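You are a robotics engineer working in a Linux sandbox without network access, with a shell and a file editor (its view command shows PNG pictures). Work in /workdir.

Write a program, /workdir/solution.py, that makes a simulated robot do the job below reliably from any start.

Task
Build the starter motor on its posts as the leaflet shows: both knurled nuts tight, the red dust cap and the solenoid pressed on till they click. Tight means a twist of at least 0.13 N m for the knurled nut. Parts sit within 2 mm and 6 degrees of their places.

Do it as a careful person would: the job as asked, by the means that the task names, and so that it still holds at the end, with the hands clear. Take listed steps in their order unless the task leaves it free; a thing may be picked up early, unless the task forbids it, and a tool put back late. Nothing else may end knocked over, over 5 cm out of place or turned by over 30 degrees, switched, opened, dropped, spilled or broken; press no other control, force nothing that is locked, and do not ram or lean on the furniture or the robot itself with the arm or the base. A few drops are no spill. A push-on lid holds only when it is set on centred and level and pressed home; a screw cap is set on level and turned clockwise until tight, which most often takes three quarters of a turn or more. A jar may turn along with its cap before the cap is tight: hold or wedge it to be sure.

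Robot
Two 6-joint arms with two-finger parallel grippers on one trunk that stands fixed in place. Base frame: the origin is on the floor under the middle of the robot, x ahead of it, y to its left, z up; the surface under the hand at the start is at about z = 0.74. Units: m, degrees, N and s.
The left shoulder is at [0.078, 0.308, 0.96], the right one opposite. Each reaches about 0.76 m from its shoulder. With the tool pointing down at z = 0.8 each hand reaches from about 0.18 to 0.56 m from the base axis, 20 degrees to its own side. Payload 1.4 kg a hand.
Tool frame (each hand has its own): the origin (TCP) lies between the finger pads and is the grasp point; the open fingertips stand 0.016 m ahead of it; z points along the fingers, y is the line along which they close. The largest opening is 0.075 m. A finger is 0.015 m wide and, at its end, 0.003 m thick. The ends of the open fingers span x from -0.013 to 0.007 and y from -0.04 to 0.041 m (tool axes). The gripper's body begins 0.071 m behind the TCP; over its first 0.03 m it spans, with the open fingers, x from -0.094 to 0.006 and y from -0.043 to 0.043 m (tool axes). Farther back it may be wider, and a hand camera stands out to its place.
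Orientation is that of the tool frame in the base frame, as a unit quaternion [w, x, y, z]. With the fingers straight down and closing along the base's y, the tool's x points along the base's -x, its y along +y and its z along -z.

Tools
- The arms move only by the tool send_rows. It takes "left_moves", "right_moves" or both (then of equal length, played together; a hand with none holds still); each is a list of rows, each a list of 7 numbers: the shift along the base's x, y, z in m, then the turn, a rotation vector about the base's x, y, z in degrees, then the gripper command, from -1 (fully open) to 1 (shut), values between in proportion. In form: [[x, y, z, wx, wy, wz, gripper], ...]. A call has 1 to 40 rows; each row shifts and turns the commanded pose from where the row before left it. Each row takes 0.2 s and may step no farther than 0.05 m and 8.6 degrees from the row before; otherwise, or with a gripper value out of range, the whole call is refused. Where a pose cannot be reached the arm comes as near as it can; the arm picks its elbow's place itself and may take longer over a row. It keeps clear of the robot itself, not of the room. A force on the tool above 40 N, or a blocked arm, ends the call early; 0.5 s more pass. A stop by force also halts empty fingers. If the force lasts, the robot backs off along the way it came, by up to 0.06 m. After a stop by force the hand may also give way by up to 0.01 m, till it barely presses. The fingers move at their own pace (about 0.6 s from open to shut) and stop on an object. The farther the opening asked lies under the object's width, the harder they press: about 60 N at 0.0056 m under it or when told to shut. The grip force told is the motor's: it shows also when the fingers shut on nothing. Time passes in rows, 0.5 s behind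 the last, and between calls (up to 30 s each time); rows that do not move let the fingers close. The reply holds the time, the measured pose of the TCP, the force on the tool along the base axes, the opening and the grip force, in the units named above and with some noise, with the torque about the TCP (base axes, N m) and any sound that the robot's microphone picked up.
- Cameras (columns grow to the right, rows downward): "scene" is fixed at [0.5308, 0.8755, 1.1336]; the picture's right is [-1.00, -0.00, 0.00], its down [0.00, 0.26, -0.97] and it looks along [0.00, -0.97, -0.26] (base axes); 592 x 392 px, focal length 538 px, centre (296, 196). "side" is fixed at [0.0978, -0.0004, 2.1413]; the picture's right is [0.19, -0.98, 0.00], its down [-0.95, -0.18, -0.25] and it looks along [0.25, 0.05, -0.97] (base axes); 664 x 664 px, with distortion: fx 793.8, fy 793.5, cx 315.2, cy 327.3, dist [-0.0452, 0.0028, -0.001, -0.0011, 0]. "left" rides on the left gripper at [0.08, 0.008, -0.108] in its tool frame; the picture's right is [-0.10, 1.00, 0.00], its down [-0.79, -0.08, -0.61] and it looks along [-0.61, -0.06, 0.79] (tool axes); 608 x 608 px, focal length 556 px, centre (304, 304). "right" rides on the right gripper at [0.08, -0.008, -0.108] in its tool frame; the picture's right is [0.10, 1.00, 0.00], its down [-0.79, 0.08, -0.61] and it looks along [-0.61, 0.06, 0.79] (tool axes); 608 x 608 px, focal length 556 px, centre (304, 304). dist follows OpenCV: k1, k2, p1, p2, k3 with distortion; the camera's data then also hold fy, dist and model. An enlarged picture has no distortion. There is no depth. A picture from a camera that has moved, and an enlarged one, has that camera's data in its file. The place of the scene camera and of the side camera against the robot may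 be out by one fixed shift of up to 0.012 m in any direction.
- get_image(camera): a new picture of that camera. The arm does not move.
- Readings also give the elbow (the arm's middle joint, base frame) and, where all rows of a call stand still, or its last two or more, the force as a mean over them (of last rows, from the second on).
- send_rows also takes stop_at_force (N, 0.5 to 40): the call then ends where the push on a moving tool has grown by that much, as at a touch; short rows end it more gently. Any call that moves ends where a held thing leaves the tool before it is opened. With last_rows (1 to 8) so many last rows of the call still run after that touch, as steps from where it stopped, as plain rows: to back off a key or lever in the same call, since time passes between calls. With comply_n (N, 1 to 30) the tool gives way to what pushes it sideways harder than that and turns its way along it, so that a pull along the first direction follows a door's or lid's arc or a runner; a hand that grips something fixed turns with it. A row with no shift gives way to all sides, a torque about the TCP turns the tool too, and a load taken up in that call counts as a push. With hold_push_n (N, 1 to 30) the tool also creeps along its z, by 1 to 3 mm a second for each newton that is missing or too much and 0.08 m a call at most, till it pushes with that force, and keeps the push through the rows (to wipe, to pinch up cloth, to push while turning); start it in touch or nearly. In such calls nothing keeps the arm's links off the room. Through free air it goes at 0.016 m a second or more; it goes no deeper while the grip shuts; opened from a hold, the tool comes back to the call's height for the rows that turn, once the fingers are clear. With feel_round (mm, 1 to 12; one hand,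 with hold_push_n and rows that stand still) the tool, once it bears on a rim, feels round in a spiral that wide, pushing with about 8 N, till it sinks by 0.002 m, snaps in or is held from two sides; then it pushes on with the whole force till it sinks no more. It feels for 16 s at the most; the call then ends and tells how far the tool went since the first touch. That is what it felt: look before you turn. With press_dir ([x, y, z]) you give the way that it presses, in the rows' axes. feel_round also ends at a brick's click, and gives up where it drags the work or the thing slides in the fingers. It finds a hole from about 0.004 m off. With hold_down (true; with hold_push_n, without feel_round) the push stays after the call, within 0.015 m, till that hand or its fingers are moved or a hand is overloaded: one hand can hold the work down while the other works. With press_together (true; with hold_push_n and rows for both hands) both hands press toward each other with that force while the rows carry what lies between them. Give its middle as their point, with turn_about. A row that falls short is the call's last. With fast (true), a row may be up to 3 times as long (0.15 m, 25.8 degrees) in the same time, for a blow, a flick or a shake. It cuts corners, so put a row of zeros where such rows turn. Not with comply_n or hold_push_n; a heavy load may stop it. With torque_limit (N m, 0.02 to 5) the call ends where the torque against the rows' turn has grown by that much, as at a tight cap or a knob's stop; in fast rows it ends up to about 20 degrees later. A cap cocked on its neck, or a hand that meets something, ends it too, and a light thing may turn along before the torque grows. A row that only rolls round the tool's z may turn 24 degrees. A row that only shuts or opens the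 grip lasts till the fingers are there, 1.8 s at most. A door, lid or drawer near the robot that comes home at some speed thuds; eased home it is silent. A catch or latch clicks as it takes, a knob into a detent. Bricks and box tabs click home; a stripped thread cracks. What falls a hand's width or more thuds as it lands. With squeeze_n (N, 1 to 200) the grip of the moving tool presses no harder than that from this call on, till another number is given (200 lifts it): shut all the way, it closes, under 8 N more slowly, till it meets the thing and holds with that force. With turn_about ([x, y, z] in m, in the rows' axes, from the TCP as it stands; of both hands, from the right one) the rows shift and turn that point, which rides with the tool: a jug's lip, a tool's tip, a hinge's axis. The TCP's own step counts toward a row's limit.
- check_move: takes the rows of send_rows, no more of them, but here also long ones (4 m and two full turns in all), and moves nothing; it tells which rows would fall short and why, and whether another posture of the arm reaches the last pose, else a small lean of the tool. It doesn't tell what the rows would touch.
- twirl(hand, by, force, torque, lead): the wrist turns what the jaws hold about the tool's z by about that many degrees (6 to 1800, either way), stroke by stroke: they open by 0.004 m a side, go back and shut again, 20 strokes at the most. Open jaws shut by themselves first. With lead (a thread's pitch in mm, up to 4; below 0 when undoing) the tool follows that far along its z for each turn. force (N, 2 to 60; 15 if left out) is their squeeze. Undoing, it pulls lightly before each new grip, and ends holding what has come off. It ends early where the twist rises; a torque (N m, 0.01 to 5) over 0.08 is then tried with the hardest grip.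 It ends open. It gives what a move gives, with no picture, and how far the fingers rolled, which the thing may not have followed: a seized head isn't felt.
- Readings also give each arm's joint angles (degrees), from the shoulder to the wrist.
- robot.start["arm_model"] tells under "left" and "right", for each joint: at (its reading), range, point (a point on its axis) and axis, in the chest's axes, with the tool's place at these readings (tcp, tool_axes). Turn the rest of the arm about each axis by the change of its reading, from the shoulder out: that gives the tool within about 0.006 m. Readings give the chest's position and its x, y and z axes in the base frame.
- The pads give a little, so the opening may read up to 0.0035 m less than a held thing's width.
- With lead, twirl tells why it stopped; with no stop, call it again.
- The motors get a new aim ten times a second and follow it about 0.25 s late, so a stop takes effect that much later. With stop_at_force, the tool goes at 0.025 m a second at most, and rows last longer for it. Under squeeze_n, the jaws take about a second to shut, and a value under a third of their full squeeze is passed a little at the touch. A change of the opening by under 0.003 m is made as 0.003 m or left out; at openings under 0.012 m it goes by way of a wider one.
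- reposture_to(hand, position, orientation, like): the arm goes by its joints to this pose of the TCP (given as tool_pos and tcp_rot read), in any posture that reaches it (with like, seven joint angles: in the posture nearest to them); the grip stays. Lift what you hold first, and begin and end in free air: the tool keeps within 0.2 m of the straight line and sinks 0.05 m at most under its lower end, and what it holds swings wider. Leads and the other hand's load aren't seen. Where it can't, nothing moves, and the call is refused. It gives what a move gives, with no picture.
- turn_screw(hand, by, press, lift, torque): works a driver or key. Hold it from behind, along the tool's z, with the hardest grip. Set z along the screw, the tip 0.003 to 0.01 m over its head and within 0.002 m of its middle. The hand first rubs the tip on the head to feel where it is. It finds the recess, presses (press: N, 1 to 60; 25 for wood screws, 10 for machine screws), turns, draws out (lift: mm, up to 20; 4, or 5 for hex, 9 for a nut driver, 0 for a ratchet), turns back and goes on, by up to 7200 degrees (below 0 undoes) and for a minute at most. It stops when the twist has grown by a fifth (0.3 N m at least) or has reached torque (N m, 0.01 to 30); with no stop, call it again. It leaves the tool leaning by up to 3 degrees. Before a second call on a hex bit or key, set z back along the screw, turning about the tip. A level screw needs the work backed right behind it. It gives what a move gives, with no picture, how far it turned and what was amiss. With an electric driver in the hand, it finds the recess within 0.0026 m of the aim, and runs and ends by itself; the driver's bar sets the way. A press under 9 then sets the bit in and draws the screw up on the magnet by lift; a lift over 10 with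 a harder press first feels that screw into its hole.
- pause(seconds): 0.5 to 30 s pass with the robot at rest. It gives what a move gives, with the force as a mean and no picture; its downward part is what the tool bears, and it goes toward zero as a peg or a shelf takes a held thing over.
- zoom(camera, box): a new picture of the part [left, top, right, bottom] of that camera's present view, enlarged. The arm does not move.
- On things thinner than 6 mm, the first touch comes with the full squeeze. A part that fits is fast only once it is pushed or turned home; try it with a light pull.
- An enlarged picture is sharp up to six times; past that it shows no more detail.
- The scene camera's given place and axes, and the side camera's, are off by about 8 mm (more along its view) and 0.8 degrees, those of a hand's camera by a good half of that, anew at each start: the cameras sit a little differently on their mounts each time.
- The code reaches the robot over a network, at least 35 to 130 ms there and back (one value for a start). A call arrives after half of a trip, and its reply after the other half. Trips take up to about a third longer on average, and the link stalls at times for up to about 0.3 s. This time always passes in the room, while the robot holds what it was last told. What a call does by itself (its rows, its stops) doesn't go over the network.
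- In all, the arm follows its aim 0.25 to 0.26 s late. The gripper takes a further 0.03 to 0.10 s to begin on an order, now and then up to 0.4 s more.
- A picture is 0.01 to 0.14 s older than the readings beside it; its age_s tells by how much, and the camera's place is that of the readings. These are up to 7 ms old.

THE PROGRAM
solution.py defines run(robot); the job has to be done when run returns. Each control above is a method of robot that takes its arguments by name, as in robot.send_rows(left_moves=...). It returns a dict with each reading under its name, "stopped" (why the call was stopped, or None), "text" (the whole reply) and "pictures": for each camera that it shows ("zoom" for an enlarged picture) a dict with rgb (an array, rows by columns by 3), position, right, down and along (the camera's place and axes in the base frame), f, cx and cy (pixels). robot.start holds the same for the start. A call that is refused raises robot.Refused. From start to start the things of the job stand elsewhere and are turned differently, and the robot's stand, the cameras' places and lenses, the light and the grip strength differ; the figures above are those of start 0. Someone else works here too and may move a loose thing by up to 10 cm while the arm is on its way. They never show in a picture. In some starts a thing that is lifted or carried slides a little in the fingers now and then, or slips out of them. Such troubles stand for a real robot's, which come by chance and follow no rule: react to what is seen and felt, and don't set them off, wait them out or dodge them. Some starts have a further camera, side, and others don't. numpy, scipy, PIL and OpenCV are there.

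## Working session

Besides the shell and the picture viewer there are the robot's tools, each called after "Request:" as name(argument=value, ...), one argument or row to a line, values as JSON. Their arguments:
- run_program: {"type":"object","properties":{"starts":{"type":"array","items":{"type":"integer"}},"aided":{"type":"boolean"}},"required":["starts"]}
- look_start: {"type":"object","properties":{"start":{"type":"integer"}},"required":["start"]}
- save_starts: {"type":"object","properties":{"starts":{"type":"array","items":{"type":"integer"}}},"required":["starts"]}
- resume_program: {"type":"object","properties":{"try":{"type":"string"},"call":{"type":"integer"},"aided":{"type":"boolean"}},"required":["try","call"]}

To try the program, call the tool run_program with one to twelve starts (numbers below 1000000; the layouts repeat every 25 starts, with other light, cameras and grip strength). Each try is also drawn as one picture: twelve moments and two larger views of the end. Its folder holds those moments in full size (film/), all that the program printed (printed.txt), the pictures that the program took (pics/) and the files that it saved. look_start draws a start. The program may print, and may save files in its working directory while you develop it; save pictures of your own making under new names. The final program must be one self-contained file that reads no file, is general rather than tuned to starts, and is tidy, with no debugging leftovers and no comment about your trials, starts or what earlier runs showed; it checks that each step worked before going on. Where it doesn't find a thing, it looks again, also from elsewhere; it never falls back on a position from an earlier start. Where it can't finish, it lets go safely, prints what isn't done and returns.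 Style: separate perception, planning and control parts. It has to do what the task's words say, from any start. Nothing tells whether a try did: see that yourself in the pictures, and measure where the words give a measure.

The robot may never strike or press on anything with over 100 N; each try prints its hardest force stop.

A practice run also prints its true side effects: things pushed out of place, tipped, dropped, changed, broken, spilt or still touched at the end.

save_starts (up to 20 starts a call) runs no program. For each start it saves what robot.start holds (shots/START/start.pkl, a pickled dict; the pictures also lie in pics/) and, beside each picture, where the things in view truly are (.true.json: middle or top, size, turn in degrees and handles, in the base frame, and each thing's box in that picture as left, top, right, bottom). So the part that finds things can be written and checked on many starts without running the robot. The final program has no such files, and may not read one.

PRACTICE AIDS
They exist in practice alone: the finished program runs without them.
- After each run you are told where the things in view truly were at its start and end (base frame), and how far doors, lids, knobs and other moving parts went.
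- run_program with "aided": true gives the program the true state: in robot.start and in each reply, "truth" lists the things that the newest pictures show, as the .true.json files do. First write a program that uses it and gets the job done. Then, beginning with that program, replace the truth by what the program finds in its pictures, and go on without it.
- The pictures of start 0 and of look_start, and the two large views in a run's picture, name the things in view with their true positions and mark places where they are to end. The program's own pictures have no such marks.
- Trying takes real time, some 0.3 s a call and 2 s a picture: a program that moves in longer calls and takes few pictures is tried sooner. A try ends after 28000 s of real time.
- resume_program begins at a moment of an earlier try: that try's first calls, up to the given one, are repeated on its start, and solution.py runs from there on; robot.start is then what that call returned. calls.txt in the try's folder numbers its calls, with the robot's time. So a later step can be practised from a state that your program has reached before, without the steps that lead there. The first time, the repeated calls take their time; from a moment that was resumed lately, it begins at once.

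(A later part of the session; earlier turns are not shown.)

```bash
cd /workdir && cat src/a_geometry.py src/b_kinematics.py src/c_solids.py
```

```text
import copy
import functools
import itertools
import math

import cv2
import numpy as np
from scipy.spatial.transform import Rotation

MM = 1e-3
EX, EY, EZ = np.eye(3)


def unit(v):
    v = np.asarray(v, float)
    return v / max(np.linalg.norm(v), 1e-12)


def cross(a, b):
    return np.array([a[1] * b[2] - a[2] * b[1], a[2] * b[0] - a[0] * b[2], a[0] * b[1] - a[1] * b[0]])


def rot(vector):
    """Rotation matrix of a rotation vector in radians."""
    return cv2.Rodrigues(np.asarray(vector, float))[0]


def turn(axis, degrees):
    return rot(unit(axis) * math.radians(degrees))


def rotvec(R):
    return Rotation.from_matrix(R).as_rotvec()


def pose(R=None, p=(0, 0, 0)):
    T = np.eye(4)
    if R is not None:
        T[:3, :3] = R
    T[:3, 3] = p
    return T


def inv(T):
    return pose(T[:3, :3].T, -T[:3, :3].T @ T[:3, 3])


def apply(T, points):
    return np.asarray(points) @ T[:3, :3].T + T[:3, 3]


def shifted(T, by):
    return pose(T[:3, :3], T[:3, 3] + by)


def turned_about(T, R, point):
    return pose(R @ T[:3, :3], point + R @ (T[:3, 3] - point))


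def angle_between(a, b):
    return math.degrees(math.atan2(np.linalg.norm(cross(a, b)), np.dot(a, b)))


def aligning(a, b):
    """The smallest rotation that takes direction a to direction b."""
    axis = cross(a, b)
    if np.linalg.norm(axis) < 1e-9:
        axis = cross(a, EX if abs(unit(a)[0]) < 0.9 else EY)
    return turn(axis, angle_between(a, b))


def frame_from(z, x):
    z = unit(z)
    y = unit(cross(z, x))
    return np.column_stack([cross(y, z), y, z])


def gap(A, B):
    """Distance (m) and angle (degrees) between two poses."""
    return np.linalg.norm(A[:3, 3] - B[:3, 3]), math.degrees(np.linalg.norm(rotvec(A[:3, :3] @ B[:3, :3].T)))


def blend(A, B, s):
    R = rot(s * rotvec(B[:3, :3] @ A[:3, :3].T)) @ A[:3, :3]
    return pose(R, A[:3, 3] + s * (B[:3, 3] - A[:3, 3]))


def heading(degrees):
    return np.array([math.cos(math.radians(degrees)), math.sin(math.radians(degrees)), 0.0])


def yaw_of(v):
    return math.degrees(math.atan2(v[1], v[0]))


def wrap(degrees, period=360.0):
    return (degrees + period / 2) % period - period / 2


def upright(T, point):
    """The pose stood straight up about one of its own points."""
    return turned_about(T, aligning(T[:3, 2], EZ), apply(T, point))
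from a_geometry import *

HANDS = ("left", "right")
SIDE = {"left": 1.0, "right": -1.0}
SHOULDER = np.array([0.06, 0.3, 0.96])
SHOULDER_OUT, UPPER_ARM, FOREARM, FOREARM_BEND, WRIST_LINK = 0.02, 0.264, 0.25224, 13.76, 0.074
WRIST_IN_TOOL = np.array([-0.044, 0.0, -0.1663])
JOINT_LOW = np.array([-148.0, -88.0, 2.0, -88.0, 2.0, -118.0])
JOINT_HIGH = np.array([173.0, 118.0, 175.0, 88.0, 178.0, 118.0])


def arm_chain(hand, q):
    """Tool pose, and a point on the axis and the axis of each of the six joints."""
    side = SIDE[hand]
    out = heading(-side * q[0])
    normal = cross(EZ, out)

    def leaning(degrees):
        return out * math.sin(math.radians(degrees)) + EZ * math.cos(math.radians(degrees))

    base = SHOULDER * [1, side, 1]
    shoulder = base + SHOULDER_OUT * out
    elbow = shoulder + UPPER_ARM * leaning(q[1])
    wrist = elbow + FOREARM * leaning(q[1] + q[2] - FOREARM_BEND)
    link = leaning(q[1] + q[2] + q[3])
    hinge = wrist + WRIST_LINK * link
    hinge_axis = side * cross(link, normal)
    R = turn(hinge_axis, q[4] - 90) @ np.column_stack([cross(normal, link), normal, link])
    roll_axis = -side * R[:, 2]
    R = turn(roll_axis, q[5]) @ R
    points = np.array([base, shoulder, elbow, wrist, hinge, hinge])
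    axes = np.array([-side * EZ, normal, normal, normal, hinge_axis, roll_axis])
    return pose(R, hinge - R @ WRIST_IN_TOOL), points, axes


def solve_joints(hand, poses):
    """Joint angles for tool poses (n, 4, 4), and by how many degrees each stays inside the joints' ranges."""
    poses = np.asarray(poses).reshape(-1, 4, 4)
    side = SIDE[hand]
    x, z = poses[:, :3, 0], poses[:, :3, 2]
    hinge = poses[:, :3, 3] + poses[:, :3, :3] @ WRIST_IN_TOOL - SHOULDER * [1, side, 1]
    yaw = np.arctan2(hinge[:, 1], hinge[:, 0])
    c, s, zero = np.cos(yaw), np.sin(yaw), np.zeros(len(yaw))
    out, normal = np.stack([c, s, zero], 1), np.stack([-s, c, zero], 1)
    pitch = np.arctan2((z * out).sum(1), z[:, 2]) % (2 * np.pi)
    swing = np.arcsin(np.clip((z * normal).sum(1), -1, 1))
    x0 = out * np.cos(pitch)[:, None] - EZ * np.sin(pitch)[:, None]
    roll = np.arctan2((np.cross(x0, x) * z).sum(1), (x0 * x).sum(1))
    r = np.hypot(hinge[:, 0], hinge[:, 1]) - SHOULDER_OUT - WRIST_LINK * np.sin(pitch)
    h = hinge[:, 2] - WRIST_LINK * np.cos(pitch)
    reach = np.hypot(r, h)
    bend = np.arccos(np.clip((reach ** 2 - UPPER_ARM ** 2 - FOREARM ** 2) / (2 * UPPER_ARM * FOREARM), -1, 1))
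    lift = np.arctan2(r, h) - np.arctan2(FOREARM * np.sin(bend), UPPER_ARM + FOREARM * np.cos(bend))
    q = np.degrees(np.stack([-side * yaw, lift, bend, pitch - lift - bend, side * swing, -side * roll], 1))
    q += [0, 0, FOREARM_BEND, -FOREARM_BEND, 90, 0]
    margin = np.minimum(q - JOINT_LOW, JOINT_HIGH - q).min(1)
    return q, np.minimum(margin, (UPPER_ARM + FOREARM - reach) / MM)


def jacobian(hand, q, point):
    """Shift of a point that rides with the tool, and the tool's turn (radians), for a degree of each joint."""
    _, points, axes = arm_chain(hand, q)
    return np.vstack([np.cross(axes, point - points).T, axes.T]) * math.pi / 180


def tool_reading(reply, hand):
    w, x, y, z = reply[hand + "_tcp_rot"]
    return pose(Rotation.from_quat([x, y, z, w]).as_matrix(), reply[hand + "_tool_pos"])


def joint_reading(reply, hand):
    """The joint angles of a reply, refined with its reading of the tool's pose."""
    q, read = np.delete(np.array(reply[hand + "_joint angles"], float), 2), tool_reading(reply, hand)
    tool = arm_chain(hand, q)[0]
    weights = np.repeat([1 / (0.1 * MM), 1 / 1e-3], 3)
    miss = np.r_[read[:3, 3] - tool[:3, 3], rotvec(read[:3, :3] @ tool[:3, :3].T)] * weights
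    rates = jacobian(hand, q, tool[:3, 3]) * weights[:, None]
    return q + np.linalg.solve(rates.T @ rates + np.eye(6) / 0.04 ** 2, rates.T @ miss)
from a_geometry import *
from scipy.spatial import ConvexHull

SKIN = 0.06 * MM
PATCH_POINTS = 24


class Tube:
    """A cylinder along z, in mm. Bevels: outer bottom, outer top, inner bottom, inner top.

    notch is the (heading, half angle) of a sector that shows no edges; rough is how uneven the wall is."""

    def __init__(self, r, z0, z1, paint, bore=0.0, bevels=(), at=(0.0, 0.0), rough=0.0, notch=(0, 0), outline=True):
        self.r, self.z0, self.z1, self.bore = r * MM, z0 * MM, z1 * MM, bore * MM
        self.bevels = [b * MM for b in (tuple(bevels) + (0.0,) * 4)[:4]]
        self.at, self.paint, self.rough, self.outline = np.array(at) * MM, paint, rough * MM, outline
        self.notch = notch

    def placed(self, T):
        """A copy at an upright pose."""
        other = copy.copy(self)
        other.at, other.z0, other.z1 = apply(T, [*self.at, 0])[:2], self.z0 + T[2, 3], self.z1 + T[2, 3]
        other.notch = self.notch[0] + yaw_of(T[:3, 0]), self.notch[1]
        return other

    def profile(self):
        low, high, low_in, high_in = self.bevels
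        r, bore, z0, z1 = self.r, self.bore, self.z0, self.z1
        corners = np.array([(bore + low_in, z0), (r - low, z0), (r, z0 + low), (r, z1 - high), (r - high, z1),
                            (bore + high_in, z1), (bore, z1 - high_in), (bore, z0 + low_in)])
        return corners[np.linalg.norm(corners - np.roll(corners, 1, 0), axis=1) > 1e-9]

    def edges(self):
        corners = self.profile()
        for before, (r, z), after in zip(np.roll(corners, 1, 0), corners, np.roll(corners, -1, 0)):
            if r > 0:
                count = int(np.clip(4 * math.sqrt(r / MM), 7, 22)) * 4
                a = (np.arange(count) + 0.5) * 2 * np.pi / count
                a = a[np.abs(wrap(np.degrees(a) - self.notch[0])) >= self.notch[1]]
                out = np.stack([np.cos(a), np.sin(a), 0 * a], 1)
                faces = [out * d[1] - EZ * d[0] for d in (unit((r, z) - before), unit(after - (r, z)))]
                rough = self.rough if r > (self.r + self.bore) / 2 else 0.0
                yield out * r + [*self.at, z], np.cross(EZ, out), *faces, rough

    def cores(self):
        low, high, low_in, high_in = self.bevels
        hole = self.bore + SKIN if self.bore else 0.0
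        ends, inner = max(low, high), max(low_in, high_in)
        yield (*self.at, self.r - SKIN, hole, self.z0 + max(low, low_in) + SKIN, self.z1 - max(high, high_in) - SKIN)
        if ends or inner:
            yield (*self.at, self.r - ends - SKIN, hole + inner, self.z0 + SKIN, self.z1 - SKIN)

    def surface(self):
        corners = self.profile()
        for a, b in zip(corners, np.roll(corners, -1, 0)):
            for r, z in np.linspace(a, b, int(np.linalg.norm(b - a) / (4 * MM)) + 1, endpoint=False):
                if r > 0 and np.linalg.norm(b - a) > 1.5 * MM:
                    t = np.linspace(0, 2 * np.pi, int(r / (0.65 * MM)) + 4, endpoint=False)
                    yield np.stack([r * np.cos(t), r * np.sin(t), z + 0 * t], 1) + [*self.at, 0]


class Block:
    """A convex solid between two matching outlines, in mm."""

    def __init__(self, bottom, top, paint, outline=True):
        self.bottom, self.top = np.array(bottom, float) * MM, np.array(top, float) * MM
        self.paint, self.outline = paint, outline
        self.planes = np.unique(ConvexHull(np.vstack([self.bottom, self.top])).equations.round(7), axis=0)

    def placed(self, T):
        return Block(apply(T, self.bottom) / MM, apply(T, self.top) / MM, self.paint, self.outline)

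    def lines(self):
        yield from zip(self.bottom, np.roll(self.bottom, -1, 0))
        yield from zip(self.top, np.roll(self.top, -1, 0))
        yield from zip(self.bottom, self.top)

    def edges(self):
        for a, b in self.lines():
            length = np.linalg.norm(b - a)
            count = int(np.clip(length / (1.6 * MM), 1, 10 + length / (8 * MM)))
            points = a + np.outer((np.arange(count) + 0.5) / count, b - a)
            faces = self.planes[np.argsort(-(self.planes[:, :3] @ (a + b) / 2 + self.planes[:, 3]))[:2], :3]
            yield points, *(np.tile(v, (count, 1)) for v in (unit(b - a), *faces)), 0.0

    def surface(self):
        for a, b in self.lines():
            yield np.linspace(a, b, int(np.linalg.norm(b - a) / (5 * MM)) + 2)
        if len(self.top) == 4:
            a, b, c, d = self.top
            rows, columns = (int(np.linalg.norm(v) / (8 * MM)) + 2 for v in (d - a, b - a))
            yield np.linspace(np.linspace(a, d, rows), np.linspace(b, c, rows), columns)[1:-1, 1:-1].reshape(-1, 3)


def prism(outline, z0, z1, paint, **options):
    return Block([(x, y, z0) for x, y in outline], [(x, y, z1) for x, y in outline], paint, **options)


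def box(x0, x1, y0, y1, z0, z1, paint, yaw=0.0, **options):
    corners = np.array([(x0, y0), (x1, y0), (x1, y1), (x0, y1)]) @ turn(EZ, yaw)[:2, :2].T
    return prism(corners, z0, z1, paint, **options)


class Shape:
    """A rigid body of tubes and blocks, less a slot: its edges as a camera sees them, ray hits, distances."""

    def __init__(self, solids, slot=None):
        self.solids, self.slot = solids, slot and Shape([slot])
        tubes = [s for s in solids if isinstance(s, Tube)]
        blocks = [s for s in solids if isinstance(s, Block)]
        self.walls = [s for s in tubes if s.outline]
        self.cores = np.array([c for s in tubes for c in s.cores()]).reshape(-1, 6)
        most = max([len(s.planes) for s in blocks], default=1)
        self.planes = np.array([np.resize(s.planes, (most, 4)) for s in blocks]).reshape(-1, most, 4)
        self.paints = [s.paint for s in tubes for _ in s.cores()] + [s.paint for s in blocks]
        self.skin = np.vstack([p for s in solids for p in s.surface()])
        self.middle = (self.skin.min(0) + self.skin.max(0)) / 2
        self.radius = np.linalg.norm(self.skin - self.middle, axis=1).max() + MM
        self.girth = np.hypot(self.skin[:, 0], self.skin[:, 1]).max()
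        self.ends = self.skin[:, 2].min(), self.skin[:, 2].max()
        self._edges = self._patches = None

    def patches(self):
        """The outer surface in patches of equal count, the middlemost point of each first, and their radii."""
        if self._patches is None:
            groups = [self.skin[np.abs(self.distance(self.skin)) < 0.5 * MM]]
            while len(groups[0]) > PATCH_POINTS:
                groups = [half for g in groups for half in np.array_split(g[np.argsort(g[:, np.ptp(g, axis=0).argmax()])], 2)]
            points = np.array([np.resize(g[np.argsort(np.linalg.norm(g - g.mean(0), axis=1))], (PATCH_POINTS, 3)) for g in groups])
            self._patches = points, np.linalg.norm(points - points[:, :1], axis=2).max(1)
        return self._patches

    def hull_distance(self, points):
        """Distance from the cylinder about z that just holds the shape."""
        z = points[..., 2]
        across, along = np.hypot(points[..., 0], points[..., 1]) - self.girth, np.maximum(self.ends[0] - z, z - self.ends[1])
        return np.hypot(np.maximum(across, 0), np.maximum(along, 0)) + np.minimum(np.maximum(across, along), 0)

    def edges(self):
        """Rows of point, tangent, the normals of the two faces, and roughness."""
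        if self._edges is None:
            rows = np.vstack([np.c_[p, t, m, n, np.full(len(p), rough)]
                              for s in self.solids if s.outline for p, t, m, n, rough in s.edges()])
            free = [self.distance(rows[:, :3] + 0.25 * MM * rows[:, a:a + 3]
                                  - 0.1 * MM * rows[:, b:b + 3]) > SKIN for a, b in ((6, 9), (9, 6))]
            beyond = [self.distance(rows[:, :3] + 0.4 * MM * rows[:, a:a + 3]
                                    - 0.2 * MM * rows[:, b:b + 3]) < 0 for a, b in ((6, 9), (9, 6))]
            flush = [self.distance(rows[:, :3] + 0.4 * MM * rows[:, a:a + 3]
                                   + 0.2 * MM * rows[:, b:b + 3]) > 0.1 * MM for a, b in ((6, 9), (9, 6))]
            seam = (beyond[0] & flush[0]) | (beyond[1] & flush[1])
            self._edges = rows[(free[0] | free[1]) & ~seam & (self.distance(rows[:, :3]) < 0.5 * MM)]
        return self._edges

    def limbs(self, eye):
        for s in self.walls:
            offset = eye[:2] - s.at
            far = math.hypot(*offset)
            if far > s.r * 1.05:
                z0, z1 = s.z0 + s.bevels[0], s.z1 - s.bevels[1]
                count = int(np.clip((z1 - z0) / (1.5 * MM), 1, 10 + (z1 - z0) / (6 * MM)))
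                rows = np.zeros((2, count, 5))
                for k, side in enumerate((-1, 1)):
                    a = math.atan2(offset[1], offset[0]) + side * math.acos(s.r / far)
                    rows[k, :, :2] = s.at + s.r * np.array([math.cos(a), math.sin(a)])
                rows[:, :, 2] = z0 + (np.arange(count) + 0.5) / count * (z1 - z0)
                rows[:, :, 3] = s.rough / 2
                yield rows.reshape(-1, 5)

    def outline(self, eye, most=600):
        """Edge points that are in view from eye: points, tangents, roughness, and whether each is a contour."""
        rows = self.edges()
        ray = eye - rows[:, :3]
        facing = [(ray * rows[:, k:k + 3]).sum(1) > 0 for k in (6, 9)]
        keep = facing[0] | facing[1]
        limbs = np.vstack([np.zeros((0, 5)), *self.limbs(eye)])
        points = np.vstack([rows[keep, :3], limbs[:, :3]])
        tangents = np.vstack([rows[keep, 3:6], np.tile(EZ, (len(limbs), 1))])
        rough = np.r_[rows[keep, 12], limbs[:, 3]]
        contour = np.r_[(facing[0] ^ facing[1])[keep], np.ones(len(limbs), bool)]
        pick = np.arange(len(points))
        if len(pick) > 2 * most:
            pick = np.linspace(0, len(pick) - 1, 2 * most).astype(int)
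        pick = pick[np.isinf(self.cast(eye, points[pick])[0])]
        return points[pick], tangents[pick], rough[pick], contour[pick]

    def cast(self, eye, points):
        """Where (0 to 1, or inf) the rays from eye to the points first enter the shape, and which solid they hit."""
        ray = points - eye
        ray = np.where(np.abs(ray) < 1e-9, 1e-9, ray)
        entries = []
        if len(self.cores):
            cx, cy, r, bore, z0, z1 = self.cores.T
            ox, oy = eye[0] - cx, eye[1] - cy
            a = (ray[:, 0] ** 2 + ray[:, 1] ** 2)[:, None]
            mid = -(ray[:, :1] * ox + ray[:, 1:2] * oy) / a
            miss = ox * ox + oy * oy - a * mid * mid
            outer, inner = (np.sqrt(np.maximum(v * v - miss, 0) / a) for v in (r, bore))
            ta, tb = (z0 - eye[2]) / ray[:, 2:], (z1 - eye[2]) / ray[:, 2:]
            enter = np.maximum(np.maximum(np.minimum(ta, tb), mid - outer), 0)
            leave = np.minimum(np.minimum(np.maximum(ta, tb), mid + outer), 1)
            enter = np.where(np.abs(enter - mid) < inner, mid + inner, enter)
            entries.append(np.where(enter < leave, enter, np.inf))
        if len(self.planes):
            rate = np.einsum("nk,bpk->nbp", ray, self.planes[..., :3]) + 1e-15
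            t = -(self.planes[..., :3] @ eye + self.planes[..., 3] + SKIN) / rate
            enter = np.maximum(np.where(rate < 0, t, 0).max(2), 0)
            leave = np.minimum(np.where(rate > 0, t, 1).min(2), 1)
            entries.append(np.where(enter < leave, enter, np.inf))
        entries = np.hstack(entries)
        if self.slot:
            rows, solids = np.nonzero(np.isfinite(entries))
            cut_away = self.slot.distance(eye + ray[rows] * entries[rows, solids, None]) < 0
            entries[rows[cut_away], solids[cut_away]] = np.inf
        return entries.min(1), entries.argmin(1)

    def distance(self, points):
        """Signed distance of the points from the surface, never too large."""
        nearest = np.full(len(points), np.inf)
        if len(self.cores):
            cx, cy, r, bore, z0, z1 = self.cores.T
            rho = np.hypot(points[:, :1] - cx, points[:, 1:2] - cy)
            across = np.maximum(rho - r, np.where(bore > 0, bore - rho, -1))
            along = np.maximum(z0 - points[:, 2:], points[:, 2:] - z1)
            outside = np.hypot(np.maximum(across, 0), np.maximum(along, 0))
            nearest = (outside + np.minimum(np.maximum(across, along), 0)).min(1) - SKIN
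        if len(self.planes):
            heights = points @ self.planes[..., :3].reshape(-1, 3).T + self.planes[..., 3].ravel()
            nearest = np.minimum(nearest, heights.reshape(len(points), *self.planes.shape[:2]).max(2).min(1))
        return np.maximum(nearest, -self.slot.distance(points)) if self.slot else nearest


def hidden(eye, points, bodies):
    """Which points lie behind any of the bodies, each a (shape, pose)."""
    mask = np.zeros(len(points), bool)
    ray = points - eye
    length = np.linalg.norm(ray, axis=1)
    for shape, T in bodies:
        middle = apply(T, shape.middle) - eye
        along = np.clip(ray @ middle / length ** 2, 0, 1)
        near = ~mask & (np.linalg.norm(ray * along[:, None] - middle, axis=1) < shape.radius)
        if near.any():
            back = inv(T)
            mask[near] = np.isfinite(shape.cast(apply(back, eye), apply(back, points[near]))[0])
    return mask
```

```bash
cd /workdir && cat src/d_parts.py
```

```text
from c_solids import *
from collections import namedtuple

BOARD_THICKNESS = 12 * MM
BOARD_HALF = np.array([0.15, 0.275])
STUD, SEAT, PIN_CIRCLE = 38.0, -58.0, 13.7
FULL_OPENING = 75 * MM
FINGER_SECTIONS = np.array([(16, 5.4, -5.45, 2.7), (5.5, 5.6, -14.9, 4.35), (-14.5, 7.4, -28.9, 6.55),
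                            (-36, 7.4, -51.4, 15.6), (-51.5, 7.4, -77.4, 22), (-71, 7.4, -96, 25)])


def finger_shape(side):
    """A finger in the tool frame, its pad at y = 0. Each section gives z, front x, back x and thickness."""
    outlines = [[(front, 0, z), (front, side * thick, z), (back, side * thick, z), (back, 0, z)]
                for z, front, back, thick in FINGER_SECTIONS]
    return Shape([Block(a, b, "black") for a, b in zip(outlines, outlines[1:])])


FINGERS = {side: finger_shape(side) for side in (-1, 1)}
GRIPPER_BODY = Shape([box(-95, 7, -46, 46, -91, -67, "black"), box(-93, -73, -16, 16, -112, -91, "black"),
                      Tube(29, -195, -91, "black", at=(-44, 0))])
CAMERA_BODY = Shape([box(-20, 76, -12, 12, -131, -119, "black"),
                     Block(*([(x, y, z) for x, z in ((89, -105), (104, -120), (85, -139), (70, -124))]
                             for y in (-22, 22)), "black")])


def gripper_bodies(tool, width):
    return [(FINGERS[side], tool @ pose(p=EY * side * width / 2)) for side in (-1, 1)] + [(GRIPPER_BODY, tool)]


def housing_shape():
    """The housing on its posts. Its frame is the bench frame: z up from the board along the motor's axis."""
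    slot, seat_slot, seat = (-90, 27), (90, 45), (0, SEAT)
    solids = [Tube(32, 53, 63, "steel", 26.25, (0.4, 0.5, 0, 1.2), notch=slot),
              Tube(32, 43, 53, "steel", 19.75, (0.5, 0.4), notch=slot),
              Tube(26.25, 43, 54, "steel", 18.55, (0, 0, 0, 1.2), notch=slot),
              Tube(22.4, 7.6, 43, "steel", 18.55, (1,)), Tube(18.55, 7.6, 11, "steel", 5.5),
              Tube(23, 54, 63, "steel", 11.35, (0.4, 0.4, 0, 1.2), at=seat, notch=seat_slot),
              Tube(23, 43, 54, "steel", 5.6, (0.5, 0.4), at=seat, notch=seat_slot),
              Tube(9.9, 0, 43, "black", at=(0, -64))]
    for k in (-1, 1):
        post = (k * 53, 0)
        solids += [Tube(2.9, 54, 170, "steel", bevels=(0, 1), at=(k * STUD, 0)), Tube(9.9, 0, 43, "black", at=post),
                   Tube(10.95, 43, 54, "steel", 5.4, (0.4, 0.4), at=post),
                   Tube(5, 43, 56, "steel", bevels=(0, 1), at=post),
                   box(k * 30, k * 46, -9.05, 9.05, 43, 54, "steel"), box(k * 6.6, k * 15.5, -41, -28, 43, 62.7, "steel")]
    return Shape(solids, slot=SLOT)


SLOT = box(-6.55, 6.55, -56, -16, 45, 63.5, "steel")
HOUSING = housing_shape()

# A place to grip: its width and extent along the part's axis (mm), where its middle lies in the tool's x and y
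# (mm), and the turns about the part's axis at which it exists (None: all round).
Hold = namedtuple("Hold", "width z0 z1 at turns", defaults=((0, 0), None))


class Kind:
    """A kind of part. period is the turn after which it looks the same (0: any); flips: the same upside down."""

    def __init__(self, name, solids, holds, grams, period=0, flips=False, squeeze=40, stands=True, lying_tilt=90):
        self.name, self.shape, self.holds = name, Shape(solids), holds
        self.grams, self.period, self.flips, self.squeeze = grams, period, flips, squeeze
        self.stands, self.lying_tilt = stands, lying_tilt
        self.height = self.shape.skin[:, 2].max()


def fork_solids():
    solids = [box(-12, 31.5, -4, 4, 0, 4.3, "white"), box(-0.25, 7.3, -6.1, 6.1, 4.3, 16, "white"),
              prism([(-11.8, 8.2), (-11.8, -8.2), (-15.7, -3.65), (-15.7, 3.65)], 0, 4.3, "white")]
    for k in (-1, 1):
        solids += [prism([(-31.5, k * 15.1), (-19.5, k * 15.1), (-22.7, k * 11.6), (-31.5, k * 11.6)], 0, 4.3, "white"),
                   prism([(-19.5, k * 15.1), (-11.8, k * 8.2), (-15.7, k * 3.65), (-22.7, k * 11.6)], 0, 4.3, "white")]
    return solids


def walls(width, z0, z1, radius):
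    return [Hold(width, z0, z1, (0, k * radius)) for k in (-1, 1)]


QUARTERS, THIRDS = (0, 90, 180, 270), (0, 120, 240)
PINION = Kind("pinion drive", [Tube(13, 0, 14, "dark", 5.3, rough=1.2), Tube(18, 14, 34, "brass", 5.3, (0.4, 0.4)),
                               Tube(11, 34, 42, "dark", 5.25, (0, 0.3, 0, 1.5))],
              [Hold(22, 34, 42), Hold(36, 14, 34)], 180)
FORK = Kind("shift fork", fork_solids(),
            [Hold(7.55, 4.3, 16, (0, -3.5), (90,)), Hold(7.55, 4.3, 16, (0, 3.5), (270,)),
             Hold(12.2, 4.3, 16, (3.5, 0), (0,)), Hold(12.2, 4.3, 16, (-3.5, 0), (180,))], 5, period=360,
            lying_tilt=0)
RING = Kind("ring gear", [Tube(26, 0, 3.2, "blue", 5.3, (1.2, 0, 0, 1.5)), Tube(26, 3.2, 20, "blue", 22.2, (0, 0.4, 0, 1)),
                          Tube(22.2, 3.2, 16, "blue", 21.4, rough=0.5)], [Hold(52, 1.5, 20), *walls(3.8, 5, 20, 24.1)], 55)
CARRIER = Kind("planet carrier", [Tube(5, 0, 56, "steel", bevels=(1,)), Tube(18.7, 56, 59, "steel", bevels=(0.3, 0.3))]
               + [Tube(2.2, 59, 67, "steel", bevels=(0, 0.6), at=heading(a)[:2] * PIN_CIRCLE) for a in THIRDS],
               [Hold(37.4, 56, 59), Hold(10, 1, 56)], 50, period=120, stands=False, lying_tilt=76)
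PLANET = Kind("planet gear", [Tube(8.5, 0, 8, "dark", 2.68, rough=0.4)], [Hold(16, 0, 8)], 10, flips=True, squeeze=25)
COVER = Kind("gear cover plate", [Tube(22, 0, 3, "brass", 5.5, (1,)), Tube(26, 3, 5, "brass", 5.5, (0.3, 0.3)),
                                  Tube(10, 5, 13, "brass", 5.5, (0, 0.3, 0, 1.5))], [Hold(20, 5, 13)], 80,
             lying_tilt=0)
ARMATURE = Kind("armature", [Tube(5.3, 0, 9, "dark", rough=0.5), Tube(5, 9, 24.5, "steel"),
                             Tube(18.7, 24.5, 32, "copper", rough=0.5), Tube(21.2, 32, 64, "dark", rough=0.4),
                             Tube(18.7, 64, 71, "copper", rough=0.5), Tube(12.3, 71, 87, "copper", rough=0.3),
                             Tube(4, 87, 102, "steel", bevels=(0, 1.2))],
                [Hold(24.6, 71, 87), Hold(42.4, 32, 64), Hold(8, 87, 101)], 480, squeeze=60, stands=False)
FRAME = Kind("field frame", [Tube(30, 0, 80, "black", 26.36, (0.4, 0.4, 1.2, 1.2)),
                             Tube(26.36, 14, 66, "black", 22.2, (0, 0, 1.2, 1.2))],
             [Hold(60, 0, 80), *walls(3.64, 66, 80, 28.2)], 460, squeeze=60)
BRUSH_PLATE = Kind("brush plate", [Tube(26, 0, 3, "brown", 13.2, (1,)), Tube(30, 3, 5.3, "brown", 13.2, (0.3, 0.3))]
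                   + [box(14.6, 23.6, -5, 5, 5.3, 14, "brass", yaw=a) for a in QUARTERS]
                   + [box(12.8, 14.6, -3.7, 3.7, 7.5, 13, "black", yaw=a) for a in QUARTERS],
                   [Hold(47.2, 5.3, 14, turns=QUARTERS), Hold(60, 3, 5.3)], 30, period=90, lying_tilt=0)
BRACKET = Kind("end bracket", [Tube(30, 0, 10, "steel", 26.5, (0.4, 0.3)), Tube(30, 10, 14, "steel", 4.26, (0.3, 0.4)),
                               Tube(10, 14, 24, "steel", 4.26, (0, 0.4))]
               + [Tube(8, 9.5, 14, "steel", 3.4, (0.3, 0.3), at=(k * STUD, 0), notch=(90 + 90 * k, 40)) for k in (-1, 1)]
               + [box(k * 28, k * 33, -6.5, 6.5, 9.5, 14, "steel") for k in (-1, 1)],
               [Hold(20, 14, 24), Hold(60, 0, 14)], 90, period=180, lying_tilt=0)
CAP = Kind("dust cap", [Tube(13, 0, 9.5, "red", 10, (0.3, 0.2)), Tube(13, 9.5, 12, "red", 0, (0.2, 1))],
           [Hold(26, 0, 11)], 5, squeeze=20)
NUT = Kind("knurled nut", [Tube(9, 0, 12, "brass", 3.3, rough=0.3)], [Hold(18, 0, 12)], 15, flips=True, squeeze=25)
PLUNGER = Kind("solenoid plunger", [Tube(11, 0, 34, "steel", bevels=(0.5, 1.3)), Tube(4, 34, 45, "steel", bevels=(0, 1.2))],
               [Hold(22, 0, 33), Hold(8, 34, 44)], 60)
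SPRING = Kind("return spring", [Tube(6.3, 0, 22, "dark", 5, rough=0.3)], [Hold(12.6, 0, 22)], 5, flips=True, squeeze=15)
SOLENOID = Kind("solenoid", [Tube(21, 0, 48, "brass", 11.3, (0.4, 0.4, 2)), Tube(20, 48, 62, "black", 0, (0, 1.8))]
                + [Tube(5, 62, 65, "copper", at=(k * 10, 0), rough=0.3) for k in (-1, 1)]
                + [Tube(3.3, 65, 73, "copper", at=(k * 10, 0)) for k in (-1, 1)], [Hold(42, 0, 48)], 150, squeeze=60)
HOLDERS = [Kind("holder", [Tube(13.7, 0, height, "white", 5.5, (0, 0.5, 0, 0.8))], [], 0, lying_tilt=0)
           for height in (41.5, 21.5)]
KINDS = (PINION, FORK, RING, CARRIER, PLANET, COVER, ARMATURE, FRAME, BRUSH_PLATE, BRACKET, CAP, NUT, PLUNGER, SPRING,
         SOLENOID)

# A tight spot on a part's way down: the height of its foot there, the height on the part that meets the spot, the
# play (all mm), and whether the spot belongs to the step's base rather than to the housing.
Gate = namedtuple("Gate", "height lead play on_base", defaults=(False,))
# A step of the leaflet. seat: x, y, z (mm) and turn of the part in the bench frame. slide: how far above its seat
# the part is guided well enough to be let go. base: an earlier part, with play of its own, that this one goes onto.
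# tilts: how the tool may lean against the part's axis.
ANY_TILT = -180, 180
Step = namedtuple("Step", "kind seat gates slide base tilts", defaults=(None, ANY_TILT))
STEPS = [Step(PINION, (0, 0, 11, 0), [Gate(40, 14, 1.7)], 22),
         Step(FORK, (0, -27.3, 46, -90), [Gate(58.7, 4, 0.9)], 8),
         Step(RING, (0, 0, 54, 0), [Gate(63, 0, 2.0)], 4),
         Step(CARRIER, (0, 0, 3, 0), [Gate(57.2, 0, 2.2)], 36),
         *[Step(PLANET, (*heading(a)[:2] * PIN_CIRCLE, 62, 0), [Gate(74, 0, 1.5, True), Gate(70, 0, 0.9, True)], 10, CARRIER,
                (-45, -10)) for a in THIRDS],
         Step(COVER, (0, 0, 71, 0), [Gate(74, 0, 1.8)], 0),
         Step(ARMATURE, (0, 0, 62, 0), [Gate(84, 0, 1.6)], 0),
         Step(FRAME, (0, 0, 63, 0), [Gate(170, 0, 4), Gate(112, 14, 2.2, True), Gate(76, 0, 1.5)], 4, ARMATURE),
         Step(BRUSH_PLATE, (0, 0, 140, 45), [Gate(170, 0, 4), Gate(149, 0, 1.0, True)], 0, ARMATURE),
         Step(BRACKET, (0, 0, 145, 0), [Gate(160.5, 9.5, 1.3)], 4),
         Step(CAP, (0, 0, 159, 0), [Gate(169, 0, 1.0)], 0),
         *[Step(NUT, (k * STUD, 0, 159, 0), [Gate(170, 0, 1.2)], 0) for k in (1, -1)],
         Step(PLUNGER, (0, SEAT, 54, 0), [Gate(63, 0, 1.7)], 3),
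         Step(SPRING, (0, SEAT, 88, 0), [Gate(99, 0, 1.9, True)], 4, PLUNGER),
         Step(SOLENOID, (0, SEAT, 63, 0), [Gate(110, 0, 4, True), Gate(88, 0, 2.5, True)], 0, PLUNGER)]


def seat_pose(step):
    return pose(turn(EZ, step.seat[3]), np.array(step.seat[:3]) * MM)
```

```bash
cd /workdir && cat src/e_fitting.py src/f_calibration.py
```

```text
from d_parts import *

EDGE_BIAS = 0.08 * MM


class View:
    """A picture with its camera's pose (x right, y down, z ahead)."""

    def __init__(self, rgb, f, centre, camera):
        self.rgb, self.f, self.centre, self.camera = rgb, f, np.array(centre, float), camera
        self.size = np.array(rgb.shape[1::-1])
        self.doubt, self.doubt_point = np.zeros((6, 6)), np.zeros(3)
        self._levels = {}

    @property
    def eye(self):
        return self.camera[:3, 3]

    def project(self, points):
        local = (np.asarray(points) - self.eye) @ self.camera[:3, :3]
        return local[..., :2] / np.maximum(local[..., 2:], 1e-3) * self.f + self.centre

    def rays(self, pixels):
        flat = (np.asarray(pixels, float) - self.centre) / self.f
        return np.concatenate([flat, np.ones_like(flat[..., :1])], -1) @ self.camera[:3, :3].T

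    def on_level(self, pixels, z):
        rays = self.rays(pixels)
        return self.eye + rays * ((z - self.eye[2]) / np.minimum(rays[..., 2:], -1e-3))

    def pixel_size(self, point):
        return max((point - self.eye) @ self.camera[:3, 2], 0.02) / self.f

    def shows(self, pixels, border=3):
        return ((pixels > border) & (pixels < self.size - border)).all(-1)

    def gradients(self, level):
        """Colour gradients of the picture shrunk by 2**level, in units of its noise floor."""
        if level not in self._levels:
            image = np.log(self.rgb.astype(np.float32) + 30)
            if level:
                image = cv2.resize(image, None, fx=0.5 ** level, fy=0.5 ** level, interpolation=cv2.INTER_AREA)
            image = cv2.GaussianBlur(image, (0, 0), 0.7 if level else 0.9)
            gx, gy = cv2.Scharr(image, -1, 1, 0) / 32, cv2.Scharr(image, -1, 0, 1) / 32
            floor = max(3.0 * np.median(np.sqrt((gx[::3, ::3] ** 2 + gy[::3, ::3] ** 2).sum(2))), 0.016)
            self._levels[level] = np.dstack([gx, gy]) / min(floor, 0.04)
        return self._levels[level]

    def find_edges(self, pixels, normals, spread):
        """Offsets (pixels) along the normals to the likeliest edges near by, and how distinct those are (0 to 1)."""
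        level = int(np.clip(math.log2(max(np.median(spread), 1) / 1.6), 0, 3))
        scale = 2 ** level
        reach = int(min(3 * np.max(spread) / scale + 2, 24))
        steps = np.arange(-reach, reach + 1, dtype=np.float32)
        spots = ((pixels / scale - 0.5)[:, None] + normals[:, None] * steps[:, None]).astype(np.float32)
        g = cv2.remap(self.gradients(level), spots[..., 0], spots[..., 1], cv2.INTER_LINEAR)
        nx, ny = (normals[:, None, k:k + 1].astype(np.float32) for k in (0, 1))
        across = ((g[..., :3] * nx + g[..., 3:] * ny) ** 2).sum(2)
        aligned = across / ((g ** 2).sum(2) + 1e-6)
        g = np.sqrt(across)
        before, here, after = g[:, :-2], g[:, 1:-1], g[:, 2:]
        offsets = (steps[1:-1] + 0.5 * (after - before) / np.maximum(2 * here - before - after, 1e-6)) * scale
        distinct = (across / (across + 1) * aligned ** 3)[:, 1:-1] * ((here >= before) & (here > after))
        merit = distinct * np.sqrt(here) / (1 + (offsets / spread[:, None]) ** 2 / 2) ** 2
        rows, best = np.arange(len(pixels)), merit.argmax(1)
        found = distinct[rows, best]
        return np.where(found > 0, offsets[rows, best], 0.0), found


def seen_edges(shape, T, view, occluders=(), most=600):
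    """The edge points of a shape at pose T that a view shows, in the shape's frame."""
    edges = shape.outline(apply(inv(T), view.eye), most)
    points = apply(T, edges[0])
    keep = view.shows(view.project(points)) & ((points - view.eye) @ view.camera[:3, 2] > 0.03)
    keep[keep] = ~hidden(view.eye, points[keep], occluders)
    return [e[keep] for e in edges]


def project_edges(view, T, points, tangents):
    """World points, their pixels, the edges' normals in the picture, and pixels moved along those per metre."""
    world = apply(T, points)
    R = view.camera[:3, :3]
    local, along = (world - view.eye) @ R, tangents @ T[:3, :3].T @ R
    flat = local[:, :2] / local[:, 2:]
    direction = along[:, :2] - flat * along[:, 2:]
    normals = direction[:, ::-1] * [1, -1] / (np.linalg.norm(direction, axis=1, keepdims=True) + 1e-9)
    rates = np.c_[normals, -(normals * flat).sum(1)] * (view.f / local[:, 2:]) @ R.T
    return world, flat * view.f + view.centre, normals, rates


def stiffness(shift, tilt, R=None):
    """Information matrix of a pose from its spreads (mm, degrees; one or three values) along the axes R."""
    spreads = np.r_[np.broadcast_to(shift, 3) * MM, np.radians(np.broadcast_to(tilt, 3))]
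    axes = np.kron(np.eye(2), np.eye(3) if R is None else R)
    return axes @ np.diag(spreads ** -2.0) @ axes.T


def carried(offset):
    """Turns a small motion (shift, turn) about one point into the same motion about the point offset from it."""
    M = np.eye(6)
    M[:3, 3:] = np.cross(offset, np.eye(3))
    return M


def nudged(T, motion, point):
    return shifted(turned_about(T, rot(motion[3:]), point), motion[:3])


def motion_between(A, B, point):
    """The small motion about a point that takes pose A to pose B."""
    M = B @ inv(A)
    return np.r_[apply(M, point) - point, rotvec(M[:3, :3])]


class Fit:
    """A fitted pose, the share of its edges that each view bears out, and its information about a point."""

    def __init__(self, T, scores, counts, information, point, seen_at):
        self.T, self.scores, self.counts = T, np.array(scores), np.array(counts)
        self.information, self.point, self.seen_at = information, point, seen_at
        self.count = self.counts.sum()
        self.score = self.scores @ self.counts / max(self.count, 1)

    def covariance(self, point):
        M = carried(point - self.point)
        return M @ np.linalg.inv(self.information) @ M.T


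def view_doubt(view, shape, point):
    """Covariance of where a view puts a shape that no number of edges makes smaller."""
    ray = point - view.eye
    M = carried(point - view.doubt_point)
    doubt = M @ view.doubt @ M.T + np.diag([EDGE_BIAS ** 2] * 3 + [(EDGE_BIAS / shape.radius) ** 2] * 3)
    doubt[:3, :3] += np.outer(ray, ray) * (1.5 * EDGE_BIAS / shape.radius) ** 2
    return doubt


def match_edges(view, T, edges, spread):
    """For each edge point: the picture's nearest edge, how distinct that is, the search width and a weight."""
    points, tangents, rough, contour = edges
    world, pixels, normals, _ = project_edges(view, T, points, tangents)
    size = view.pixel_size(world.mean(0))
    width = np.hypot(max(spread / size, 1.0), rough / size)
    offsets, distinct = view.find_edges(pixels, normals, width)
    return pixels + normals * offsets[:, None], distinct, width, np.where(contour, 1.0, 0.6)


def fit_pose(shape, start, views, prior, occluders=(), slack=2.0, pivot=None, expected=None, most=600, finest=0.12,
             edges=None):
    """Pulls a shape's edges onto the edges of the views. slack (mm) is how far off the start may be.

    prior is the information matrix about the pose expected (the start if left out), for shifts of the pivot
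    (in the shape's frame) and turns about it. Each view may see the shape a little off, as its doubt allows."""
    pivot = shape.middle if pivot is None else pivot
    expected = start if expected is None else expected
    T, information, offsets = start, prior, np.zeros((len(views), 6))
    scores, counts = np.zeros(len(views)), np.zeros(len(views))
    finest = max(finest * MM, min(view.pixel_size(apply(T, shape.middle)) for view in views))
    stages = max(int(math.log(finest / (slack * MM)) / math.log(0.62) + 0.6), 0)
    spreads = [slack * MM * 0.62 ** k for k in range(stages)] + [finest] * 2
    M = carried(T[:3, :3] @ (pivot - shape.middle))
    doubts = [M @ view_doubt(view, shape, apply(T, shape.middle)) @ M.T for view in views]
    given, edges = edges, [edges] * len(views)
    for stage, spread in enumerate(spreads):
        seen_at = [nudged(T, offset, apply(T, pivot)) for offset in offsets]
        if given is None and (stage % 3 == 0 or stage == len(spreads) - 1):
            edges = [seen_edges(shape, at, view, occluders, most) for view, at in zip(views, seen_at)]
        matches = {k: match_edges(view, seen_at[k], edges[k], spread)
                   for k, view in enumerate(views) if len(edges[k][0]) > 3}
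        for _ in range(2):
            centre = apply(T, pivot)
            information, pull = prior.copy(), -prior @ motion_between(expected, T, apply(expected, pivot))
            terms, scores[:], counts[:] = {}, 0, 0
            for k, (targets, distinct, width, weight) in matches.items():
                world, pixels, normals, rates = project_edges(views[k], nudged(T, offsets[k], centre), *edges[k][:2])
                residual = ((targets - pixels) * normals).sum(1)
                J = np.c_[rates, np.cross(world - centre, rates)]
                w = distinct * weight / (1 + (residual / width) ** 2) ** 1.5 / (2 * width) ** 2
                H = (J.T * w) @ J
                K = np.linalg.inv(np.eye(6) + H @ doubts[k])
                terms[k] = K @ H, K @ (J.T @ (w * residual) + H @ offsets[k])
                information, pull = information + terms[k][0], pull + terms[k][1]
                borne = np.minimum(distinct * 1.5, 1) / (1 + (residual / width / 1.5) ** 4)
                scores[k], counts[k] = borne @ weight / weight.sum(), len(weight)
            step = np.linalg.solve(information, pull)
            T = nudged(T, step, centre)
            for k, (H, b) in terms.items():
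                offsets[k] = doubts[k] @ (b - H @ step)
    centre = apply(T, pivot)
    return Fit(T, scores, counts, information, centre, [nudged(T, offset, centre) for offset in offsets])


def orientation_maps(view, level):
    """For each of eight edge directions, how well each pixel of the shrunk picture shows an edge that way."""
    key = ("orientation", level)
    if key not in view._levels:
        g = view.gradients(level)
        total = (g ** 2).sum(2)
        maps = []
        for a in np.arange(8) * np.pi / 8:
            across = ((g[..., :3] * math.cos(a) + g[..., 3:] * math.sin(a)) ** 2).sum(2)
            maps.append(across / (across + 3) * (across / (total + 1e-6)) ** 4)
        maps = np.array(maps, np.float32)
        clutter = cv2.blur(maps.mean(0), (9, 9))
        view._levels[key] = np.pad(maps - clutter, ((0, 0), (128, 128), (128, 128)))
    return view._levels[key]


def slide_search(shape, T, view, reach, occluders=(), grain=0.7, most=150, edges=None):
    """Slides a shape across the picture by up to reach (mm); gives the best match's merit and shift in pixels."""
    size = view.pixel_size(apply(T, shape.middle))
    level = int(np.clip(round(math.log2(grain * MM / size)), 0, 3))
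    scale = 2 ** level
    points, tangents, _, contour = edges or seen_edges(shape, T, view, occluders, most)
    if len(points) < 8:
        return 0.0, np.zeros(2)
    _, pixels, normals, _ = project_edges(view, T, points, tangents)
    maps = orientation_maps(view, level)
    w = int(np.clip(reach * MM / size / scale, 1, 120))
    bins = np.round(np.arctan2(normals[:, 1], normals[:, 0]) * 8 / np.pi).astype(int) % 8
    spots = np.clip(pixels / scale, 0, view.size / scale - 1).astype(int) + 128
    total = np.zeros((2 * w + 1, 2 * w + 1), np.float32)
    for k, (u, v), outer in zip(bins.tolist(), spots.tolist(), contour.tolist()):
        patch = maps[k, v - w:v + w + 1, u - w:u + w + 1]
        total += patch if outer else 0.6 * patch
    v, u = np.unravel_index(total.argmax(), total.shape)
    return total[v, u] / np.where(contour, 1.0, 0.6).sum(), np.array([u - w, v - w], float) * scale


def pose_merits(shape, poses, view, edges, grain):
    """How well a view's edges bear out each of many poses near the one that the edge points were taken for."""
    points, tangents, _, contour = edges
    level = int(np.clip(round(math.log2(grain * MM / view.pixel_size(apply(poses[0], shape.middle)))), 0, 3))
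    local = inv(view.camera) @ poses
    turned = local[:, :3, :3].transpose(0, 2, 1)
    points, tangents = points @ turned + local[:, None, :3, 3], tangents @ turned
    flat = points[..., :2] / np.maximum(points[..., 2:], 0.01)
    along = tangents[..., :2] - flat * tangents[..., 2:]
    bins = np.round(np.arctan2(-along[..., 0], along[..., 1]) * 8 / np.pi).astype(int) % 8
    spots = np.clip((flat * view.f + view.centre) / 2 ** level, -9, view.size / 2 ** level + 9).astype(int) + 128
    return orientation_maps(view, level)[bins, spots[..., 1], spots[..., 0]] @ np.where(contour, 1.0, 0.6)


def likeliest_poses(shape, poses, views, occluders, grain, count=3):
    """Those of many poses that some views bear out best, no two of them alike. The first pose is the expected one."""
    merits = np.zeros(len(poses))
    for view in views:
        edges = seen_edges(shape, poses[0], view, occluders, 120)
        if len(edges[0]):
            merits += pose_merits(shape, poses, view, edges, grain)
    marks = poses[:, :3, :3] @ (shape.middle[:, None] + np.eye(3) * shape.radius / 2) + poses[:, :3, 3:]
    chosen = []
    for _ in range(count):
        chosen.append(merits.argmax())
        merits[np.linalg.norm(marks - marks[chosen[-1]], axis=1).max(1) < 3 * grain * MM] = -np.inf
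    return poses[chosen]


def poses_near(T, point, shifts, turns):
    """A pose itself, and then that pose turned about a point and shifted in all the ways given."""
    turned = np.array([turned_about(T, R, point) for R in turns])
    poses = np.tile(turned, (len(shifts), 1, 1))
    poses[:, :3, 3] += np.repeat(shifts, len(turned), 0)
    return np.concatenate([T[None], poses])


def slid(T, view, shift, point, level=False):
    """The pose moved so that point goes by shift pixels: at the same depth, or with level at the same height."""
    pixel = view.project(point) + shift
    if level:
        return shifted(T, view.on_level(pixel, point[2]) - point)
    return shifted(T, view.eye + view.rays(pixel) * ((point - view.eye) @ view.camera[:3, 2]) - point)


def swung(T, view, shift, point):
    """The pose turned about the camera so that point goes by shift pixels."""
    return turned_about(T, aligning(point - view.eye, view.rays(view.project(point) + shift)), view.eye)
from e_fitting import *
from b_kinematics import *

Posture = namedtuple("Posture", "hand q lash")
USUAL_PLAY = 0.13
ARM_SCATTER = np.diag([(0.55 * MM) ** 2] * 3 + [math.radians(0.14) ** 2] * 3)


def camera_pose(picture):
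    axes = np.column_stack([picture["right"], picture["down"], picture["along"]])
    return pose(Rotation.from_matrix(axes).as_matrix(), picture["position"])


def view_of(picture, camera=None):
    return View(picture["rgb"], picture["f"], (picture["cx"], picture["cy"]),
                camera_pose(picture) if camera is None else camera)


class Calibration:
    """Where the hands, their cameras and the bench truly are, learnt from pictures by a Kalman filter.

    For each hand the state holds the joints' offsets (degrees), the play of the first joint (degrees) and the error
    of the camera's mount (mm, degrees); then come the bench's position (mm) and turn (degrees)."""

    def __init__(self, start):
        self.given_mounts = {hand: inv(arm_chain(hand, joint_reading(start, hand))[0])
                             @ camera_pose(start["pictures"][hand]) for hand in HANDS}
        self.state = np.r_[np.zeros(26), 400, 0, 740 + BOARD_THICKNESS / MM, 0]
        spreads = 2 * [1.0, 0.7, 1.0, 1.7, 1.7, 1.7, 0.05, 3, 3, 4.5, 0.3, 0.3, 0.3] + [200, 200, 2, 10]
        self.covariance = np.diag(np.square(spreads, dtype=float))

    def of_hand(self, hand, state=None):
        return (self.state if state is None else state)[13 * HANDS.index(hand):][:13]

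    def offsets(self, hand, lash=0.0, state=None):
        mine = self.of_hand(hand, state)
        return mine[:6] - np.eye(6)[0] * lash * (USUAL_PLAY + mine[6])

    def mount(self, hand, state=None):
        mine = self.of_hand(hand, state)
        return self.given_mounts[hand] @ pose(rot(np.radians(mine[10:])), mine[7:10] * MM)

    def tool(self, posture, state=None):
        return arm_chain(posture.hand, posture.q + self.offsets(posture.hand, posture.lash, state))[0]

    def camera(self, posture, state=None):
        return self.tool(posture, state) @ self.mount(posture.hand, state)

    def bench(self, state=None):
        x, y, z, yaw = (self.state if state is None else state)[26:]
        return pose(turn(EZ, yaw), np.array([x, y, z]) * MM)

    def guess_bench(self, T):
        self.state[[26, 27, 29]] = *T[:2, 3] / MM, yaw_of(T[:3, 0])

    def slopes(self, error_of, state, hand):
        error, slopes = error_of(state), np.zeros((6, len(state)))
        for k in [*range(13 * HANDS.index(hand), 13 * HANDS.index(hand) + 13), 26, 27, 28, 29]:
            slopes[:, k] = (error_of(state + 0.01 * np.eye(len(state))[k]) - error) / 0.01
        return error, slopes

    def correct(self, error_of, noise, hand):
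        """Takes in one measurement unless it is far out. Tells whether it did."""
        state = self.state
        for _ in range(2):
            error, slopes = self.slopes(error_of, state, hand)
            error = error + slopes @ (self.state - state)
            weight = np.linalg.inv(slopes @ self.covariance @ slopes.T + noise)
            gain = self.covariance @ slopes.T @ weight
            state = self.state - gain @ error
        if error @ weight @ error > 60:
            return False
        self.state, self.covariance = state, self.covariance - gain @ slopes @ self.covariance
        return True

    def learn_bench(self, posture, view, fit):
        """Learns from where a hand's camera saw the housing."""
        seen = inv(view.camera) @ fit.T
        return self.correct(lambda state: motion_between(self.camera(posture, state) @ seen, self.bench(state), fit.point),
                            fit.covariance(fit.point) + ARM_SCATTER, posture.hand)

    def learn_mount(self, hand, camera, fit):
        """Learns from where a camera, taken to sit at a pose in the tool frame, saw its own fingers."""
        seen = inv(camera) @ fit.T
        return self.correct(lambda state: motion_between(self.mount(hand, state) @ seen, np.eye(4), fit.point),
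                            fit.covariance(fit.point), hand)

    def doubt(self, posture, point):
        """Covariance of where a hand's camera puts a point against the bench."""
        seen = inv(self.camera(posture)) @ self.bench()
        _, slopes = self.slopes(lambda state: motion_between(self.camera(posture, state) @ seen, self.bench(state), point),
                                self.state, posture.hand)
        return slopes @ self.covariance @ slopes.T + ARM_SCATTER


def finger_pair(width):
    """The ends of both fingers as one shape in the tool frame."""
    return Shape([solid.placed(pose(p=EY * side * width / 2)) for side in (-1, 1) for solid in FINGERS[side].solids[:4]])


def fit_fingers(view, width, reach):
    """Finds a hand's own fingers in a view whose camera pose is given in the tool frame."""
    shape = finger_pair(width)
    points, tangents, rough, contour = seen_edges(shape, np.eye(4), view, most=2000)
    keep = contour & (points[:, 2] > -45 * MM)
    edges = [e[keep] for e in (points, tangents, rough, contour)]
    starts = []
    for nearer in np.linspace(-reach, reach, 7) * MM:
        T = pose(p=unit(view.eye) * nearer)
        merit, shift = slide_search(shape, T, view, reach, edges=edges, grain=0.4)
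        starts.append((merit, slid(T, view, shift, T[:3, 3])))
    start = max(starts, key=lambda s: s[0])[1]
    return fit_pose(shape, start, [view], stiffness(12, 0.4), slack=1.5, pivot=view.eye, expected=np.eye(4), edges=edges)
```

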